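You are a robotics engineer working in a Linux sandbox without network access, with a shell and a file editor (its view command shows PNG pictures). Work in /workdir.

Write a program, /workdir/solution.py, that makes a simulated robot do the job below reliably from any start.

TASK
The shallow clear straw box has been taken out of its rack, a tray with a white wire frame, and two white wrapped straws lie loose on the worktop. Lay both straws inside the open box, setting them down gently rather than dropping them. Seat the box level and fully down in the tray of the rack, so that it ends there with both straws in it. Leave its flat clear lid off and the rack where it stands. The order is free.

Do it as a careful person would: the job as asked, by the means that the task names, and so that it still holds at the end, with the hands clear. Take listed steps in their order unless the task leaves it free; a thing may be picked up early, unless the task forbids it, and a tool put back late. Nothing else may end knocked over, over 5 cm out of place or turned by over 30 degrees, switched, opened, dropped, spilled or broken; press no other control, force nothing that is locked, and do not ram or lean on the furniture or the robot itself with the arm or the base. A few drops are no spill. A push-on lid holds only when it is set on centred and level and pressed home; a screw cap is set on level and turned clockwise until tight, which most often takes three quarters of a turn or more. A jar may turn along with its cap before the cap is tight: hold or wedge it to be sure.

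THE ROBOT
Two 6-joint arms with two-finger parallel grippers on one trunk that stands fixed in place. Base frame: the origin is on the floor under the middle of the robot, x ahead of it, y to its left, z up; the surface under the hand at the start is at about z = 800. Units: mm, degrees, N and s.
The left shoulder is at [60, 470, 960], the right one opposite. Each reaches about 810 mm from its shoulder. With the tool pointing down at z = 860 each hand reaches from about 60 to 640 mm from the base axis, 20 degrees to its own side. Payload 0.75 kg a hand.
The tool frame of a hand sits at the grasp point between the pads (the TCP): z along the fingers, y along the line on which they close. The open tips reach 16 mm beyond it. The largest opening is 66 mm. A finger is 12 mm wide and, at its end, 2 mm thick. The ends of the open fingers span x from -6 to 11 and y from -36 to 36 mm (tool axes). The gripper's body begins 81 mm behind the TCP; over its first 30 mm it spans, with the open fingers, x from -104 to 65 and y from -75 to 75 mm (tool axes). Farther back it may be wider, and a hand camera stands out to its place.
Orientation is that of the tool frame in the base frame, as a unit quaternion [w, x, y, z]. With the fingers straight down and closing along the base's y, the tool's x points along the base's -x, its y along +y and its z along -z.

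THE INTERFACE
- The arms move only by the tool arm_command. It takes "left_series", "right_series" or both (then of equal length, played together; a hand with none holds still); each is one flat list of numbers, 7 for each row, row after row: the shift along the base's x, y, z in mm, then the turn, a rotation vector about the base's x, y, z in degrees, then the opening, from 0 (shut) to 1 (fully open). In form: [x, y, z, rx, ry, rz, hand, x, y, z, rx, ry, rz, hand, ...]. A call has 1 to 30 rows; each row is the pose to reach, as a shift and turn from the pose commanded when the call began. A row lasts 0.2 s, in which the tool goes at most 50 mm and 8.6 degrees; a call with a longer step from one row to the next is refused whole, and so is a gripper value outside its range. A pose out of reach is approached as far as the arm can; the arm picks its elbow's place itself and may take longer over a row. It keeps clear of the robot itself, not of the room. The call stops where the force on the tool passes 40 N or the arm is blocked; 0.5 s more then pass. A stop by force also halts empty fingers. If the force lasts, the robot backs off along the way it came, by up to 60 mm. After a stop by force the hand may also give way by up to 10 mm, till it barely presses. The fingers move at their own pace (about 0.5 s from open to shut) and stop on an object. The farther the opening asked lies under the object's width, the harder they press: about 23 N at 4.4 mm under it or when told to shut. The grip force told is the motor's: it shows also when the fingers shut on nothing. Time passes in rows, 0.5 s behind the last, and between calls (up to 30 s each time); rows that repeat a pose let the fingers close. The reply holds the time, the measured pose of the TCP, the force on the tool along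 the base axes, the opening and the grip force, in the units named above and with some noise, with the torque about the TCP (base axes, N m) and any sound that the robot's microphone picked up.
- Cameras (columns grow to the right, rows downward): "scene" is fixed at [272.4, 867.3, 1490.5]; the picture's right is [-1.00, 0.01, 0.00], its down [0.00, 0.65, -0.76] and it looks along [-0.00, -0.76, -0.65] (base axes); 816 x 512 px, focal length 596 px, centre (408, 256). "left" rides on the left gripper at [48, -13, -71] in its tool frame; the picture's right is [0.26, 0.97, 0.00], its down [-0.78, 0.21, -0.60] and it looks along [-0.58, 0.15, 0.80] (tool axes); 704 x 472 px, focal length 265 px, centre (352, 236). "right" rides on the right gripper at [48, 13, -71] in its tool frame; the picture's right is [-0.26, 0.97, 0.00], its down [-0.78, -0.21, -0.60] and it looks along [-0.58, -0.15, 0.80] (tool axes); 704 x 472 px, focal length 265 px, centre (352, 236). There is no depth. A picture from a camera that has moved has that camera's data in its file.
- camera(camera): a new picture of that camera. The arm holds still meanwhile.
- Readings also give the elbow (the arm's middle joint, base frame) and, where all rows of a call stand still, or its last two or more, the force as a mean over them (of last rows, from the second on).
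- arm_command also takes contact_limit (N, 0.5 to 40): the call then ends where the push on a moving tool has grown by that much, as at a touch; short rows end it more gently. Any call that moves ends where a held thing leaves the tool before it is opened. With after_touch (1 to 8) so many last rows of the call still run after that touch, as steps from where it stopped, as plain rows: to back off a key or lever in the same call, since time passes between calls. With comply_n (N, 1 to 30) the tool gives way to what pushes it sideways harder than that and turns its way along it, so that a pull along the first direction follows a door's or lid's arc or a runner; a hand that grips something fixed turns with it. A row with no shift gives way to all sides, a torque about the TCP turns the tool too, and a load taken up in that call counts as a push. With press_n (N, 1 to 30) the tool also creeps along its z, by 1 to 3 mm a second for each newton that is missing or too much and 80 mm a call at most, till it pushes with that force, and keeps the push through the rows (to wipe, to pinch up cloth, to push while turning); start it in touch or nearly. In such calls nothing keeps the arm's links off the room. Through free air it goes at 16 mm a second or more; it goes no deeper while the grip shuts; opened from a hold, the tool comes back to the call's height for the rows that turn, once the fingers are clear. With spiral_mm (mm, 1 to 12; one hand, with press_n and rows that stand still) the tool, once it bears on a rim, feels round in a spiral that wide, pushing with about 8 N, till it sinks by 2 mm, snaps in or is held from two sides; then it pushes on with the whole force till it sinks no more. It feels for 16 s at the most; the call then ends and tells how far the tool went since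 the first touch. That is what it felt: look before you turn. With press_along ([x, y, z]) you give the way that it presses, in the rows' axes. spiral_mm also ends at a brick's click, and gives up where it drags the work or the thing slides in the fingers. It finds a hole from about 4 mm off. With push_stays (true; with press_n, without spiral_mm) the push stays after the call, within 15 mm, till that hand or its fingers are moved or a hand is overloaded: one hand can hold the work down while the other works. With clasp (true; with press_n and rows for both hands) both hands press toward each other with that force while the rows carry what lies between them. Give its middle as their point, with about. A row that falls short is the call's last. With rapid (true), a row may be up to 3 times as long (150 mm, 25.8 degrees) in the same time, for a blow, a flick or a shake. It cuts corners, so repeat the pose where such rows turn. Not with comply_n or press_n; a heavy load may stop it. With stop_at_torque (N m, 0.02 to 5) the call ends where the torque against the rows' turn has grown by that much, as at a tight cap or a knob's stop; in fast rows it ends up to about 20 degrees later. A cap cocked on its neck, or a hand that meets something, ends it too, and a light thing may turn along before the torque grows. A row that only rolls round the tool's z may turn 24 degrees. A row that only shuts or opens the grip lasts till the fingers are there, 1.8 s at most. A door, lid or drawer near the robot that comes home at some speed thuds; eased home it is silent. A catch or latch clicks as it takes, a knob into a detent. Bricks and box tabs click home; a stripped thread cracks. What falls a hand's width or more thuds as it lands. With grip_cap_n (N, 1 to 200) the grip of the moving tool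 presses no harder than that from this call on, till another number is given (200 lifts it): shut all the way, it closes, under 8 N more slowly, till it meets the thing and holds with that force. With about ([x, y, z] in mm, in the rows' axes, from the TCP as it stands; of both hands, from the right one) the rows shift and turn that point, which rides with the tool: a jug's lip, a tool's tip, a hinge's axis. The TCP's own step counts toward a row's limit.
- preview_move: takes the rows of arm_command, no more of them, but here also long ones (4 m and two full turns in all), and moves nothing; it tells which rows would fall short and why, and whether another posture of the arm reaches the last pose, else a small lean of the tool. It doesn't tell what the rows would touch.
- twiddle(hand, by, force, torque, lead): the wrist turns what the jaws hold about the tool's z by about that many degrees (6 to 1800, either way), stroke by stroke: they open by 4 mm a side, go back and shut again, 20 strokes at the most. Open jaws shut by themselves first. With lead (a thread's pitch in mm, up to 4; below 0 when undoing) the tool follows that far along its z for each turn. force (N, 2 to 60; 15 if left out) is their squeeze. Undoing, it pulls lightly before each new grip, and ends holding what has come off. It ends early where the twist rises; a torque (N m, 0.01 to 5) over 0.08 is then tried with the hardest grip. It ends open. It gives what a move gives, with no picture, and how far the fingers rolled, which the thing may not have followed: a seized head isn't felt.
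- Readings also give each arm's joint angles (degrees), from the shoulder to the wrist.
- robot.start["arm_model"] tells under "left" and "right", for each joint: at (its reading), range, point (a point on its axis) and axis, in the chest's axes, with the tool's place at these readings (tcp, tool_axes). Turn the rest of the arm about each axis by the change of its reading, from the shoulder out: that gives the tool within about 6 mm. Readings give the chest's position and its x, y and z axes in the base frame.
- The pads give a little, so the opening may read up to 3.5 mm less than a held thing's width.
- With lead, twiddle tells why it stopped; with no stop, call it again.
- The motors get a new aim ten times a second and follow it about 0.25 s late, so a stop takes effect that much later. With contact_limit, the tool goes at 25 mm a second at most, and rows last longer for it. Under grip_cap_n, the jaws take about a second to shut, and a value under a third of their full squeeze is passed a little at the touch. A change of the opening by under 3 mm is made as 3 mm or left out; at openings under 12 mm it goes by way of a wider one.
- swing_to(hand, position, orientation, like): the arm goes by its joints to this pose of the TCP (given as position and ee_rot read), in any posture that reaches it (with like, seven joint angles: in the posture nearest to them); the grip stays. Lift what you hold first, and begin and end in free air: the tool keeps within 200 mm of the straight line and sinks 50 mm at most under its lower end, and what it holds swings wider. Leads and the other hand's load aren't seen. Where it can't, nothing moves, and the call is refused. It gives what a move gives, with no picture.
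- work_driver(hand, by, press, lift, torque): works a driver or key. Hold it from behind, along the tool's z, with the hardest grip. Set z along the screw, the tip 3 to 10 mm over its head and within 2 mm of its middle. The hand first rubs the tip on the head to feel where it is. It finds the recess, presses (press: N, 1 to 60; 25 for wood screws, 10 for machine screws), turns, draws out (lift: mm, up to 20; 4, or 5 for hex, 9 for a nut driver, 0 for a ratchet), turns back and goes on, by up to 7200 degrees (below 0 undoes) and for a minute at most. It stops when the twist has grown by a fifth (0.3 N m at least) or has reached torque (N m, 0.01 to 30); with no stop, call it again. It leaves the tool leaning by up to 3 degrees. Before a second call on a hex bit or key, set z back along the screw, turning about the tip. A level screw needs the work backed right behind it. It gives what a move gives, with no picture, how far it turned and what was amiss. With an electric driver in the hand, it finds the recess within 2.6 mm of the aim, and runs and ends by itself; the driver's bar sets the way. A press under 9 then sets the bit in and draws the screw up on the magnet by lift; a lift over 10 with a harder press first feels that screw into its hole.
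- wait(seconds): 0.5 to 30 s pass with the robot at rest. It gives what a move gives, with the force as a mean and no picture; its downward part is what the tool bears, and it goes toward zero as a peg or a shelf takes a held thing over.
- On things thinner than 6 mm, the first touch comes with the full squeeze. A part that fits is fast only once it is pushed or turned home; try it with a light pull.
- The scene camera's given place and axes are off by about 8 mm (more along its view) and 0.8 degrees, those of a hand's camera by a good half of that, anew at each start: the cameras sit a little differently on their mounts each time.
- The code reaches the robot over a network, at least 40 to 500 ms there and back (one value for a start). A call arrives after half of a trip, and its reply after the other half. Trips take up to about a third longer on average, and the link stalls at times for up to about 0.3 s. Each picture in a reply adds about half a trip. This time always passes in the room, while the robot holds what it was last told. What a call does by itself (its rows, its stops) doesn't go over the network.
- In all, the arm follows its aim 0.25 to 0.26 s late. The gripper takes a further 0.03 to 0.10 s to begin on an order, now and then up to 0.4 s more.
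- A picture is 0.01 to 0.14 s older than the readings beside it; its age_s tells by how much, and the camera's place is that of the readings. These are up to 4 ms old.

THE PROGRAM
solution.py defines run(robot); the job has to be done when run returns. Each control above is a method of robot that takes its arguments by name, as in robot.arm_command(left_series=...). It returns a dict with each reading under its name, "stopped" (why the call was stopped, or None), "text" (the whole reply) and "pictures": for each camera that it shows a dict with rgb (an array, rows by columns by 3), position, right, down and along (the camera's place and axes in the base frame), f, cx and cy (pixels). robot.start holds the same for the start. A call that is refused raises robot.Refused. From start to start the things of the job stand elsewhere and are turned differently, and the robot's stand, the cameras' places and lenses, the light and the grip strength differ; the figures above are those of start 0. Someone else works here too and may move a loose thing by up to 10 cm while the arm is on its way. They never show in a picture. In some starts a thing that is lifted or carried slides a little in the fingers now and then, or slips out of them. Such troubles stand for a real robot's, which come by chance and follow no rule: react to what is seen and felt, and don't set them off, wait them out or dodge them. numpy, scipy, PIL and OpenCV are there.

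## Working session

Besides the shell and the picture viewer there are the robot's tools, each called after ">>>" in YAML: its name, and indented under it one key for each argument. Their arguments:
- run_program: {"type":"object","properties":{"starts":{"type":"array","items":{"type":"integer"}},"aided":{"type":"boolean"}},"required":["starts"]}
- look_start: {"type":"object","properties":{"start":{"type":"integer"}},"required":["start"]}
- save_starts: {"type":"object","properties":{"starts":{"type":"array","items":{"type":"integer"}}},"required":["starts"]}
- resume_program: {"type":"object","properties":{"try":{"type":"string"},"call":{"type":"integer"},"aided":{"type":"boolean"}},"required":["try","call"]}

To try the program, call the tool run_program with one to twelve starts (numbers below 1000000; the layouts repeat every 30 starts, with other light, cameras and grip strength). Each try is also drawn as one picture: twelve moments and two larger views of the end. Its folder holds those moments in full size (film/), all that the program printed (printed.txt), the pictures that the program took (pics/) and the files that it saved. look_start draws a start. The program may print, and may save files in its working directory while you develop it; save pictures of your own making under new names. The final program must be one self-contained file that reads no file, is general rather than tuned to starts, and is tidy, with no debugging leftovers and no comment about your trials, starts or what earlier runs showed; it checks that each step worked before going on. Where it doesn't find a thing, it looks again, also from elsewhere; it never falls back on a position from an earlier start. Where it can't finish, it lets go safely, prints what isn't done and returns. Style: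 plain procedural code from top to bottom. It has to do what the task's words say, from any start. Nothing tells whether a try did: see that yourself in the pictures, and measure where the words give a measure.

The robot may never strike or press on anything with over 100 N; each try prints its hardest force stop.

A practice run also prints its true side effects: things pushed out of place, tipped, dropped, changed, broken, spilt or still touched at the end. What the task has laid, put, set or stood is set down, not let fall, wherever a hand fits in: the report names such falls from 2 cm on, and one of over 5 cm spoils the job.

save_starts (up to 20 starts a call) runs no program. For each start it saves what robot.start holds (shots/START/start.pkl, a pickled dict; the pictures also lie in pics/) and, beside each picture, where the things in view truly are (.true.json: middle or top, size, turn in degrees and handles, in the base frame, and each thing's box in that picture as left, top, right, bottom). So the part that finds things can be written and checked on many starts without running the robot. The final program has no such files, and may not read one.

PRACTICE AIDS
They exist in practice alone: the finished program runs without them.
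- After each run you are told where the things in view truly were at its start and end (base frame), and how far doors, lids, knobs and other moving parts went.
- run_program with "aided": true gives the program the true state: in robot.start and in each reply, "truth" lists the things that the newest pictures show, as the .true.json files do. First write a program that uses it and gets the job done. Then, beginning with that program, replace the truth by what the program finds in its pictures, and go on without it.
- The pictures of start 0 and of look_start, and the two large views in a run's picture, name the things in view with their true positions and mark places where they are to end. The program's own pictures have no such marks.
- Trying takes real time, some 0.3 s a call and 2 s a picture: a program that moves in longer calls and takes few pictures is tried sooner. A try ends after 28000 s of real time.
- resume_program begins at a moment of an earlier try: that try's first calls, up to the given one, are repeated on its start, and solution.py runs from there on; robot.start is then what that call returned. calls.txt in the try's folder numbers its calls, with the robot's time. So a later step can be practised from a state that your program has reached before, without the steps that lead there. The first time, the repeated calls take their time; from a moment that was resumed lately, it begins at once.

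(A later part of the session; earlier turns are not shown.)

```bash
cd /workdir && for r in 071_start53 071_start55; do echo "=== $r"; n=$(grep -n "CHOOSE" runs/$r/trace.txt | cut -d: -f1 | tr '\n' ' '); echo $n; grep -E "^     (first|second|box) .*(left|right) t|!|pinch|CHOOSE" runs/$r/trace.txt | grep -v -E "^     box .*(left|right) t" | cut -c1-190; done
```

```text
=== 071_start53
13 90 162 217 218 331
CHOOSE first straw ('2.0', 'left', array([  0. ,  -3. ,  15.7, -90. ,  -0. ,   0. ]), array([452.1,  77.8, 804.1,  72.7,   0.1,  -0.2])) 1.2s
#30 pinch 11.60 -> 11.0 2.3 [289.1 204.3 818.6 -19.2   1.   -0.4]
     first  --- [458.3  82.6 853.6  73.3  -0.3   0.1] left t15/0.7 ERR [-1.7  1.6 -0.4  0.3  1. ]
     first  --- [457.1  79.  852.5  73.1   0.3  -0.3] left t13/0.7 ERR [-1.9  1.   0.5  0.1  2. ]
     first  --- [456.8  79.  852.6  73.    0.3  -0.3] left t7/0.7 ERR [-2.2  1.   0.6  0.   2. ]
     first  --- [456.6  79.  852.7  73.    0.4  -0.4] left t3/0.7 ERR [-2.4  1.   0.7  0.   2. ]
     first  --- [456.6  79.  852.7  73.    0.5  -0.4] left t7/0.7 ERR [-1.4  1.   0.7  0.   2. ]
     first  --- [456.3  78.9 852.9  73.    0.5  -0.4] left t4/0.7 ERR [-1.7  0.9  0.9  0.   2. ]
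CHOOSE first straw ('2.0', 'left', array([  0. ,  -3. ,  15.7, -90. ,  -0. ,   0. ]), array([456. ,  80.3, 805.1,  72.7,  -0.1,  -0.3])) 1.2s
#117 pinch 11.60 -> 11.0 2.7 [288.8 202.6 816.  -19.8   0.9   0. ]
     first  --- [456.7  81.4 853.1  72.9  -0.2   0.7] left t3/0.6 ERR [-0.3  1.4  2.1 -0.1  1. ]
     first  --- [457.1  80.  852.4  72.9  -0.   -0.3] left t-2/0.4 ERR [ 0.   1.   2.4 -0.1  2. ]
     first  --r [459.1  79.1 851.7  72.3  -0.1  -2.7] left t21/0.5 ERR [ 2.   0.2  0.7 -0.7  2. ]
CHOOSE second straw ('3.2', 'left', array([  0. , -37. ,  15.6, -90. ,  15. ,  -0. ]), array([ 457.4,   51.9,  804.9, -107.4,    0.1,    0. ])) 1.1s
#181 pinch 11.60 -> 11.0 1.7 [ 353.7  151.7  817.6 -179.8   14.1   -0.5]
     second s-r [ 459.5   52.5  853.7 -107.6    0.1    0.2] left t42/0.5 ERR [ 0.5  1.5  0.7 -0.6  1. ]
CHOOSE box ('6.5', 'right', array([ 58.7, -29.5,  34. , -90. ,  15. ,  -0. ]), array([ 397.6, -147.5,  804.1,   84. ,   -0.1,   -0.7])) 0.8s
CHOOSE box ('6.8', 'left', array([-58.7,  -3. ,  35. , -90. ,  -0. ,   0. ]), array([370.5,  58.5, 800. ,  38. ,   0. ,   0. ])) 1.0s
   ! watch_box Setback('the box has slid in the fingers')
CHOOSE box ('3.2', 'right', array([ 58.7,  -3. ,  35. , -90. ,  -0. ,   0. ]), array([ 399.6, -146.6,  804.3,   84. ,   -0.2,   -0.6])) 0.7s
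=== 071_start55
20 81 159 224 261
CHOOSE first straw ('1.6', 'left', array([ 0. ,  3. , 15.7, 90. , -0. ,  0. ]), array([ 434.3,   72.2,  804.9, -107.9,    0.6,   -0.1])) 1.0s
#35 pinch 11.60 -> 11.2 1.9 [371.2 181.7 817.6  -0.3   0.3   0.1]
     first  --- [ 432.8   72.   851.9 -107.9    0.5    0.2] left t6/0.4 ERR [ 1.8 -3.  -0.1  0.1  1. ]
     first  --r [ 433.9   71.8  852.6 -106.9    0.5   -0.2] left t16/0.5 ERR [ 2.9 -3.2 -0.4  1.1  1. ]
CHOOSE second straw ('3.0', 'left', array([  0. ,  -3. ,  15.7, -90. ,  -0. ,   0. ]), array([ 434.7,   44.2,  805.4, -108.1,    0.5,    0.3])) 1.2s
#92 pinch 11.60 -> 11.2 2.4 [ 373.9  345.6  819.3 -105.2   -0.4    0.2]
     second --- [ 433.2   41.3  852.3 -108.2    1.1    0. ] left t8/0.4 ERR [ 1.2 -3.8 -0.7 -0.2  0. ]
     second --- [ 434.9   43.2  852.5 -108.1    0.5    0.2] left t7/0.4 ERR [ 0.8 -3.8 -0.5 -0.1  1. ]
     second --- [ 434.4   42.9  852.6 -108.2    0.6    0.2] left t-6/0.8 ERR [ 0.4 -4.1 -0.4 -0.2  1. ]
     second --- [ 434.1   42.5  853.  -108.2    0.7    0.2] left t0/0.9 ERR [ 0.1 -4.5 -1.  -0.2  1. ]
     second --- [ 434.3   42.3  853.6 -108.3    0.7    0.2] left t0/0.8 ERR [ 0.2 -4.8 -0.4 -0.3  1. ]
     second --- [ 434.4   42.7  853.1 -108.2    0.4    0. ] left t2/0.9 ERR [ 0.4 -4.3 -0.9 -1.2  1. ]
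CHOOSE second straw ('3.1', 'left', array([  0. ,  -3. ,  15.7, -90. ,  -0. ,   0. ]), array([ 434.9,   43.2,  805.3, -108.1,    0.5,    0. ])) 1.1s
#179 pinch 11.60 -> 11.2 2.3 [ 373.3  349.7  818.2 -104.8   -0.4    0.1]
     second --- [ 436.7   42.1  853.8 -108.1    0.7    0.2] left t7/0.4 ERR [ 0.7 -4.9 -0.2 -0.1  1. ]
     second --- [ 434.5   41.7  851.  -108.     0.3   -0.2] left t9/0.4 ERR [ 0.5 -5.3  0.  -1.   1. ]
     second --- [ 434.7   41.7  851.3 -108.     0.4   -0.2] left t8/0.4 ERR [ 0.7 -5.3  0.3 -1.   1. ]
CHOOSE box ('4.1', 'left', array([-58.7,  24.6,  35.7,  90. , -30. ,   0. ]), array([ 337.6, -119.1,  804. ,  -93.2,   -0.1,    0.3])) 1.0s
   ! move Setback('the left arm was stopped: stopped in row 9 (left hand): the held thing left the tool; the commanded pose is now the measured one')
CHOOSE box ('3.8', 'left', array([-58.7,  24.6,  35.7,  90. , -30. ,   0. ]), array([ 337.4, -119.1,  804. ,  -93.4,   -0.1,    0.3])) 0.7s
```

```bash
cd /workdir && for r in 071_start42 071_start53; do echo "=== $r"; grep -B12 "watch_box Setback" runs/$r/trace.txt | grep -E "^     (box|rack)|move|watch" | cut -c1-170; done; echo === 54; grep -B8 -A3 "!" runs/071_start54/trace.txt | cut -c1-190 | head -30; echo === 51; grep -E "^     (box|rack)|watch|touch" runs/071_start51/trace.txt | tail -32 | cut -c1-200
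```

```text
=== 071_start42
     rack   sl- [418.5 -98.1 798.9  89.8  -0.2   0.2]  t194/1.0 | t245/1.0 ERR [-1.5  1.9 -1.1 -0.2  0. ]
     box    s-- [360.7 -50.9 836.   68.9   0.4  -0.1] right t126/0.7 ERR [-3.2  2.2 -3.  -0.1  1. ]
   watch 35.5
#190 move r [392.4 -10.5 874.2 165.9  -0.2  -0.2] err [-0.8  0.2 -0.3  0.1 -0.1  0.1] F [13.7, 17.7, 1.4] op 2.1 32.6 t 418.5
     rack   sl- [418.4 -98.  798.9  89.9  -0.2   0.2]  t173/0.9 | t224/0.9 ERR [-1.6  2.  -1.1 -0.1  0. ]
     box    s-- [389.1 -70.3 822.1  74.7  -1.4 -10.4] right t100/0.8 ERR [  3.5  -0.8 -16.3  -1.3   1. ]
   ! watch_box Setback('the box has slid in the fingers')
=== 071_start53
     rack   sl- [ 397.7 -150.4  799.9   83.9   -0.2   -0.7]  t126/0.8 | t148/0.8 ERR [ 1.6  1.6 -0.1 -0.1  0. ]
     box    s-r [358.7 -96.5 834.7 129.8  -2.8  -0.3] right t117/0.9 ERR [-0.8  2.7  1.7 -0.2  1. ]
   watch 31.6
#266 move r [357.7 -33.5 868.5  25.5  14.5   0.1] err [ 1.   0.1 -1.9 -0.1 -0.2 -0. ] F [5.5, 7.3, -2.1] op 2.3 22.4 t 547.2
     rack   slr [ 397.6 -150.4  800.    83.9   -0.2   -0.7]  t131/0.8 | t168/0.8 ERR [ 1.6  1.6 -0.  -0.1  0. ]
     box    s-- [348.4 -93.8 817.  116.  -10.7   9.7] right t73/0.9 ERR [ -0.9   4.4 -16.7   1.    1. ]
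   ! watch_box Setback('the box has slid in the fingers')
=== 54
#129 move r [336.6 -76.3 868.6  -9.1   0.6   0.6] err [ 1.  -0.1  0.3  0.1 -0.1 -0.1] F [-0.6, -1.6, -2.8] op 2.2 23.2 t 306.5
   route r least 0.32 0.9s
#132 LOOK 13 ['scene', 'left', 'right'] hunt [] 6.2s
     rack   slr [ 394.3 -233.3  799.9 -175.5   -0.     0.1]  t194/0.9 | t255/0.9 ERR [ 0.3  1.7 -0.1 -0.5  0. ]
     box    sl- [346.5 -17.7 834.   81.2  -2.3   0.2] right t131/0.9 ERR [ 2.4  1.5 -1.   0.2  0. ]
     first  sl- [ 347.    -7.7  838.  -122.2    2.2    0. ] box t49/0.9 ERR [-0.  -0.8 -1.  -1.2  0. ]
     second sl- [343.2 -33.7 838.1  58.6  -2.2   0.4] box t32/0.9 ERR [ 1.1  1.1 -0.9 -1.4  0. ]
   watch 31.6
   ! move Setback('the right arm was stopped: stopped in row 11 (right hand): the held thing left the tool; the commanded pose is now the measured one')
#134 fingers r 16 -> 16.1 0.1 [272.4 -79.4 869.7 -34.5   0.3   0.7]
#135 move r [272.4 -79.4 880.  -34.5   0.3   0.7] err [ 0.4  1.  -1.3 -0.   0.   0. ] F [2.0, 5.3, -0.6] op 16.1 0.0 t 321.6
#136 move r [272.8 -78.4 878.7 -34.5   0.3   0.7] err [-0.3 -0.3  0.   0.   0.1 -0. ] F [1.5, 1.4, -2.7] op 16.1 0.1 t 322.5
=== 51
   watch 31.9
     rack   slr [ 420.4 -152.5  799.7   90.1    0.     0.3]  t224/0.9 | t283/0.9 ERR [ 0.4 -2.5 -0.3  0.1  0. ]
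     box    sl- [ 328.6  -38.4  836.1 -171.9    2.3    1.2] right t83/0.4 ERR [-0.3 -3.   2.   1.1  1. ]
   watch 32.0
     rack   slr [ 420.4 -152.4  799.6   90.2    0.     0.3]  t225/0.9 | t294/0.9 ERR [ 0.4 -2.4 -0.4  0.2  0. ]
     box    sl- [ 338.9  -53.4  833.8 -159.9    2.9   -0.3] right t110/0.6 ERR [ 1.9 -1.9 -0.2  1.1  1. ]
   watch 30.5
     rack   slr [ 420.4 -152.4  799.6   90.2    0.     0.3]  t208/0.9 | t272/0.9 ERR [ 0.5 -2.4 -0.4  0.2  0. ]
     box    sl- [ 346.1  -73.4  823.2 -148.5   -5.7   -1.2] right t69/0.7 ERR [ 3.  -3.7  5.1  0.5  7. ]
   watch 16.0
     rack   slr [ 420.4 -152.4  799.6   90.3    0.     0.3]  t209/0.9 | t282/0.9 ERR [ 0.4 -2.4 -0.4  0.3  0. ]
     box    sl- [ 360.2  -89.3  829.6 -135.9   -4.7   -1.7] right t90/0.6 ERR [ 1.8 -3.6  6.5  0.1  7. ]
   watch 22.6
     rack   slr [ 420.5 -152.4  799.6   90.2    0.     0.3]  t208/0.9 | t271/0.9 ERR [ 0.5 -2.4 -0.4  0.2  0. ]
     box    sl- [ 373.7  -98.1  835.8 -123.5   -4.4   -0.4] right t64/0.7 ERR [ 1.7 -0.9  5.8  0.5  7. ]
   watch 31.0
     rack   slr [ 420.5 -152.4  799.6   90.2    0.     0.3]  t197/0.8 | t247/0.8 ERR [ 0.5 -2.4 -0.4  0.2  0. ]
     box    sl- [ 391.4 -109.6  834.5 -111.3   -3.3    1.6] right t48/0.5 ERR [ 3.3 -2.4  4.5 -0.3  7. ]
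   watch 29.0
     rack   slr [ 420.5 -152.4  799.6   90.2    0.     0.3]  t191/0.8 | t241/0.8 ERR [ 0.5 -2.4 -0.4  0.2  0. ]
     box    sl- [ 407.3 -114.6  831.   -98.8    2.1    5.6] right t74/0.5 ERR [ 2.3 -1.  -0.1  0.2  7. ]
   watch 20.9
     rack   slr [ 420.5 -152.4  799.6   90.2    0.     0.3]  t177/0.7 | t248/0.7 ERR [ 0.6 -2.4 -0.4  0.2  0. ]
     box    sl- [ 417.6 -135.1  836.5  -91.7    2.5    6.2] right t108/0.5 ERR [-0.5 -1.9 -0.6  0.3  7. ]
   watch 25.1
     rack   slr [ 424.1 -154.6  799.9   89.3   -0.1    0.4]  t43/0.7 | t85/0.7 [208 149 101] ERR [ 0.1 -1.6 -0.1  0.3  0. ]
     box    sl- [ 421.  -148.6  836.1  -91.3    0.9   -0.6] right t191/0.8 ERR [-0.7  0.1  0.1 -1.3  2. ]
#198 touch r [426.1 -93.6 857.2 181.2  -6.6   3.2] None z [8.3 3.9 3.5 3.3 0.5 0.5 0.4 0.4 0.5] Fz [ 3.8  4.7  3.7  4.7  1.1  3.9  6.5  8.  -3.3] err [-1.1 -0.3  0.5 -0.1 -0.2  0.2]
     rack   s-r [ 424.5 -154.6  800.2   89.3   -0.     0.2]  t213/0.9 | t343/0.9 ERR [ 0.5 -1.6  0.2  0.3  0. ]
     box    s-r [ 422.7 -152.8  802.7  -89.2    0.3   -0.2]  t153/1.0 | t297/1.0 [280 65] ERR [-0.2 -0.9 -1.3 -0.2  0. ]
     rack   slr [ 424.  -155.   799.6   89.3   -0.     0.1]  t227/1.0 | t479/1.0 [485 254 75] ERR [-0.  -2.  -0.4  0.3  0. ]
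     box    slr [ 423.6 -153.5  803.5  -89.2    0.4   -0.4]  t155/1.0 | t317/1.0 [309 0] ERR [ 0.7 -1.7 -0.5 -0.2  0. ]
```

```bash
cd /workdir && wc -l src/*.py && cat src/a_head.py
```

```text
  281 src/a_head.py
  432 src/b_vision.py
  212 src/c_plan.py
  203 src/d_move.py
  223 src/e_job.py
 1351 total
"""Lay two straws in the clear box and seat the box in the tray of its rack.

One Kalman filter holds the errors of the cameras and the arms together with the poses of the things.
Edge models of the things, fitted to the pictures, keep it up to date, and each move is planned from it.
Units are mm, degrees and N. A pose is (x, y, z, yaw, pitch, roll). A hand's frame is the tool frame
turned over, so that its z points up when the fingers point down; a thing's frame lies under its middle.
"""
from contextlib import suppress
from types import SimpleNamespace

import cv2
import numpy as np
from numpy.linalg import inv, norm
from scipy import ndimage
from scipy.spatial.transform import Rotation

HANDS = ("left", "right")
STRAWS = ("first straw", "second straw")
THINGS = ("rack", "box") + STRAWS

TABLE = 800.0
WORKTOP = np.array([[225.0, -400.0], [570.0, 500.0]])   # the free strip between the front edge and the sink
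TRAY_FLOOR, BOX_FLOOR = 4.0, 4.0
FEET = np.array([[x, y, 0.0] for x in (-55, 55) for y in (-84, 84)])    # the corners of the box's underside
OPEN = 66.0
TIP = 15.7                                              # reach of the fingertips beyond the TCP

SHOULDER = {"left": np.array([60.0, 470.0, 960.0]), "right": np.array([60.0, -470.0, 960.0])}
UPPER_ARM, FOREARM, HAND = 305.9, 300.0, 199.7

# The rack's wires: two posts, the top bar and five pegs, which point to the open side (x).
WIRES = ([((-69, y, 4), (-69, y, 200)) for y in (-15, 85)] + [((-69, -65, 201), (-69, 137, 201))]
         + [((-69, y, 201), (0, y, 202)) for y in (-65, -15, 36, 85, 137)])

# Half width, half length and height of a thing's outline, and of those that stand out more in some light.
OUTLINE = {"rack": (77.5, 100.5, 18.0), "box": (58.6, 87.7, 39.1), "straw": (5.6, 78.8, 4.2)}
INNER_OUTLINES = {"rack": [(73.0, 94.5, 18.0)], "box": [(57.0, 86.0, 4.0)], "straw": []}

# Where each part of the filter's state lies. An arm has six joint offsets and a shift of its base;
# its wobble is what these don't explain at the present posture.
PARTS = [("scene", 6)] + [(name, 6) for name in THINGS]
PARTS += [(f"{hand} {part}", size) for hand in HANDS
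          for part, size in (("joints", 6), ("base", 3), ("wobble", 6), ("mount", 6))]
ENDS = np.cumsum([size for _, size in PARTS])
AT = {name: slice(end - size, end) for (name, size), end in zip(PARTS, ENDS)}
AT.update({hand: slice(AT[f"{hand} joints"].start, AT[f"{hand} wobble"].stop) for hand in HANDS})
WOBBLE = np.array([1.0, 1.0, 1.0, 0.15, 0.2, 0.2])


class Setback(Exception):
    """A step did not work out."""


# ---------------------------------------------------------------- geometry

def frame(pose):
    """The 4 x 4 transforms of poses."""
    pose = np.asarray(pose, float)
    angles = np.radians(np.moveaxis(pose[..., 3:], -1, 0))
    (ca, cb, cc), (sa, sb, sc) = np.cos(angles), np.sin(angles)
    T = np.zeros(pose.shape[:-1] + (4, 4))
    T[..., 0, 0], T[..., 0, 1], T[..., 0, 2] = ca * cb, ca * sb * sc - sa * cc, ca * sb * cc + sa * sc
    T[..., 1, 0], T[..., 1, 1], T[..., 1, 2] = sa * cb, sa * sb * sc + ca * cc, sa * sb * cc - ca * sc
    T[..., 2, 0], T[..., 2, 1], T[..., 2, 2] = -sb, cb * sc, cb * cc
    T[..., :3, 3], T[..., 3, 3] = pose[..., :3], 1
    return T


def pose_of(T):
    """The poses of transforms."""
    angles = [np.arctan2(T[..., 1, 0], T[..., 0, 0]), -np.arcsin(np.clip(T[..., 2, 0], -1, 1)),
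              np.arctan2(T[..., 2, 1], T[..., 2, 2])]
    return np.concatenate([T[..., :3, 3], np.degrees(np.stack(angles, -1))], -1)


def poses(*columns):
    """Poses from six columns, each a number or an array."""
    return np.stack(np.broadcast_arrays(*columns), -1).astype(float)


def carry(T, points):
    """Points (n x 3) carried by transforms."""
    return points @ np.swapaxes(T[..., :3, :3], -1, -2) + T[..., None, :3, 3]


def wrap(angle, period=360):
    return (angle + period / 2) % period - period / 2


def corners(low, high):
    return np.array([[x, y, z] for x in (low[0], high[0]) for y in (low[1], high[1]) for z in (low[2], high[2])], float)


def beads(a, b, spacing):
    return np.linspace(a, b, int(norm(np.subtract(b, a)) / spacing) + 2)


def rim_beads(hx, hy, z):
    cut = min(12, hx)
    ends = np.array([(hx, hy - cut, z), (hx - cut, hy, z), (cut - hx, hy, z), (-hx, hy - cut, z)])
    ends = np.vstack([ends, ends * [-1, -1, 1]])
    return np.vstack([beads(a, b, 12)[:-1] for a, b in zip(ends, np.roll(ends, -1, 0))])


def kind(name):
    return name.split()[-1]


FLIP = frame([0, 0, 0, 0, 180, 0])


def links(hand, q):
    """The frames of upper arm, forearm and hand at the joint angles q."""
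    q = np.moveaxis(q, -1, 0)
    upper = frame(poses(*SHOULDER[hand], q[0], q[1], 0))
    fore = upper @ frame(poses(0, 0, UPPER_ARM, 0, q[2], 0))
    return upper, fore, fore @ frame(poses(0, 0, FOREARM, q[3], q[4], 0)) @ frame(poses(0, 0, HAND, q[5], 180, 0))


def joints(hand, T):
    """The joint angles, elbow up, that bring a hand to T. The arm is straight where T is out of reach."""
    x, y, z = np.moveaxis(T[..., :3, 3] + HAND * T[..., :3, 2] - SHOULDER[hand], -1, 0)
    span = np.sqrt(x * x + y * y + z * z)
    rise = np.arccos(np.clip((UPPER_ARM**2 + span**2 - FOREARM**2) / (2 * UPPER_ARM * span), -1, 1))
    bend = np.arccos(np.clip((span**2 - UPPER_ARM**2 - FOREARM**2) / (2 * UPPER_ARM * FOREARM), -1, 1))
    waist, lift, elbow = np.degrees([np.arctan2(y, x), np.arctan2(np.hypot(x, y), z) - rise, bend])
    M = np.swapaxes(frame(poses(0, 0, 0, waist, lift + elbow, 0)), -1, -2) @ T @ FLIP
    wrist = np.degrees([np.arctan2(M[..., 1, 2], M[..., 0, 2]), np.arccos(np.clip(M[..., 2, 2], -1, 1)),
                        np.arctan2(M[..., 2, 1], -M[..., 2, 0])])
    return poses(waist, lift, elbow, *wrist)


def arm_shapes(opening):
    """An arm as rounded boxes: the link (upper arm, forearm, hand), two corners and a radius. The fingertips come last."""
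    half = opening / 2
    return [(0, (0, 0, 0), (0, 0, UPPER_ARM), 35), (1, (0, 0, 0), (0, 0, FOREARM), 30),
            (2, (0, 0, 130), (0, 0, 195), 37), (2, (-23, -66, 90), (23, 66, 98), 10),
            (2, (20, -15, 100), (100, 15, 135), 10), (2, (-56, -18, 70), (-30, 18, 85), 10),
            (2, (-16, half + 8, 32), (18, half + 24, 80), 6), (2, (-16, -half - 24, 32), (18, -half - 8, 80), 6),
            (2, (-12, half, -TIP), (8, half + 7, 25), 0), (2, (-12, -half - 7, -TIP), (8, -half, 25), 0)]


# ---------------------------------------------------------------- the belief

def read_frame(reply, hand):
    """A hand's frame as the motors read it."""
    w, x, y, z = reply[f"{hand}_ee_rot"]
    T = np.eye(4)
    T[:3, :3], T[:3, 3] = Rotation.from_quat([x, y, z, w]).as_matrix(), reply[f"{hand}_position"]
    return T @ FLIP


def given_frame(picture):
    """A camera's frame as its picture gives it."""
    T = np.eye(4)
    T[:3, :3] = Rotation.from_matrix(np.stack([picture[k] for k in ("right", "down", "along")], 1)).as_matrix()
    T[:3, 3] = picture["position"]
    return T


def hand_frame(x, hand, q):
    """Where a hand truly is under the state x, when its joints read q."""
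    T = links(hand, q + x[..., AT[f"{hand} joints"]])[2] @ frame(x[..., AT[f"{hand} wobble"]])
    T[..., :3, 3] += x[..., AT[f"{hand} base"]]
    return T


def joints_for(s, hand, pose):
    """What the joints have to read for a hand to be truly at these poses."""
    T = frame(pose) @ inv(frame(s.x[AT[f"{hand} wobble"]]))
    T[..., :3, 3] -= s.x[AT[f"{hand} base"]]
    return joints(hand, T) - s.x[AT[f"{hand} joints"]]


def place(s, name, x=None):
    """The frame of a hand or a thing. The state of a held thing is its pose in the hand."""
    x = s.x if x is None else x
    if name in HANDS:
        return hand_frame(x, name, s.q[name])
    T = frame(x[..., AT[name]])
    return place(s, s.held[name], x) @ T if name in s.held else T


def camera_frame(s, camera, x):
    if camera == "scene":
        return s.mount[camera] @ frame(x[..., AT["scene"]])
    return place(s, camera, x) @ s.mount[camera] @ frame(x[..., AT[f"{camera} mount"]])


def slopes(function, x):
    """The Jacobian of a function of the state."""
    return (function(x + 1e-3 * np.eye(len(x))) - function(x)).T / 1e-3


def observe(s, misfit, sigma):
    """Take in the knowledge that a function of the state is zero, within sigma."""
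    H = slopes(misfit, s.x)
    gain = s.P @ H.T @ inv(H @ s.P @ H.T + np.diag(np.square(sigma)))
    s.x, s.P = s.x - gain @ misfit(s.x), s.P - gain @ H @ s.P


def reset(x, P, part, value, sigma):
    """A copy of a state and its covariance with one part begun anew."""
    x, P = x.copy(), P.copy()
    x[AT[part]] = value
    P[AT[part]], P[:, AT[part]] = 0, 0
    P[AT[part], AT[part]] = np.diag(np.square(sigma))
    return x, P


def doubt(s, part, sigma):
    s.P[AT[part], AT[part]] += np.diag(np.square(sigma))


def loosened(s, name, much):
    """The covariance that allows for a held thing's sliding and turning between the pads."""
    slides = np.diag([5, 0.5, 3, 0.7, 4, 2 if name == "box" else 0.1]) * much
    change = np.zeros((6, len(s.x)))
    change[:, AT[name]] = wrap(pose_of(frame(1e-3 * slides) @ frame(s.x[AT[name]])) - s.x[AT[name]]) / 1e-3
    return s.P + change.T @ change


def hold(s, name, holder):
    """From now on the thing rides with this hand or with the box; with None it lies by itself."""
    def relative(x):
        return (inv(place(s, holder, x)) if holder else np.eye(4)) @ place(s, name, x)

    pose = pose_of(relative(s.x))
    change = np.eye(len(s.x))
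    change[AT[name]] = slopes(lambda x: wrap(pose_of(relative(x)) - pose), s.x)
    s.x[AT[name]], s.P = pose, change @ s.P @ change.T + 1e-6 * np.eye(len(s.x))
    s.held.pop(name, None)
    if holder:
        s.held[name] = holder


def carried(s, name):
    """Whether a thing is in a hand, or lies in a thing that is."""
    return name in HANDS or name in s.held and carried(s, s.held[name])


def within(s, name, outer):
    """A thing's pose in the frame of another."""
    return pose_of(inv(place(s, outer)) @ place(s, name))


def first_belief(robot):
    """All that is known before any picture is looked at."""
    start = robot.start
    s = SimpleNamespace(robot=robot, reply=start, random=np.random.default_rng(0), x=np.zeros(ENDS[-1]), P=np.eye(ENDS[-1]))
    s.known, s.amiss, s.handled = set(), set(), set()   # things: found, not fitting the pictures, touched
    s.held = {}                                         # the hand or the box that a thing rides with
    s.origin = None                                     # where the held thing came from
    s.tries, s.stopovers = dict.fromkeys(THINGS, 0), 0
    s.q, s.command, s.trim, s.opening = {}, {}, {}, {}
    s.adrift = set(HANDS)                               # arms whose commanded pose isn't known exactly
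    s.mount = {"scene": given_frame(start["pictures"]["scene"])}
    doubt(s, "scene", [7, 7, 10, 0, 0, 0])
    s.P[3:6, 3:6] *= 0.5**2
    for hand in HANDS:
        T = read_frame(start, hand)
        s.q[hand] = s.command[hand] = joints(hand, T)
        s.trim[hand], s.opening[hand] = np.zeros((2, 6)), OPEN
        s.mount[hand] = inv(T) @ given_frame(start["pictures"][hand])
        for part, sigma in (("joints", [1.5, 0.7, 0.7, 4, 2, 4]), ("base", [6, 6, 3]), ("wobble", WOBBLE),
                            ("mount", [3, 3, 6, 0.3, 0.3, 0.3])):
            s.x, s.P = reset(s.x, s.P, f"{hand} {part}", 0, sigma)
        observe(s, lambda x: place(s, hand, x)[..., :3, 3] - T[:3, 3], [4, 4, 2])
    s.first_P = s.P.copy()
    return s


def forget(s):
    """Give up all that the pictures have told, in case it is at fault. The things' last places remain as hints."""
    for name in THINGS:
        hold(s, name, None)
    for part in set(AT) - set(THINGS):
        s.x[AT[part]] = 0
    s.P, s.known, s.amiss = s.first_P.copy(), set(), set()
```

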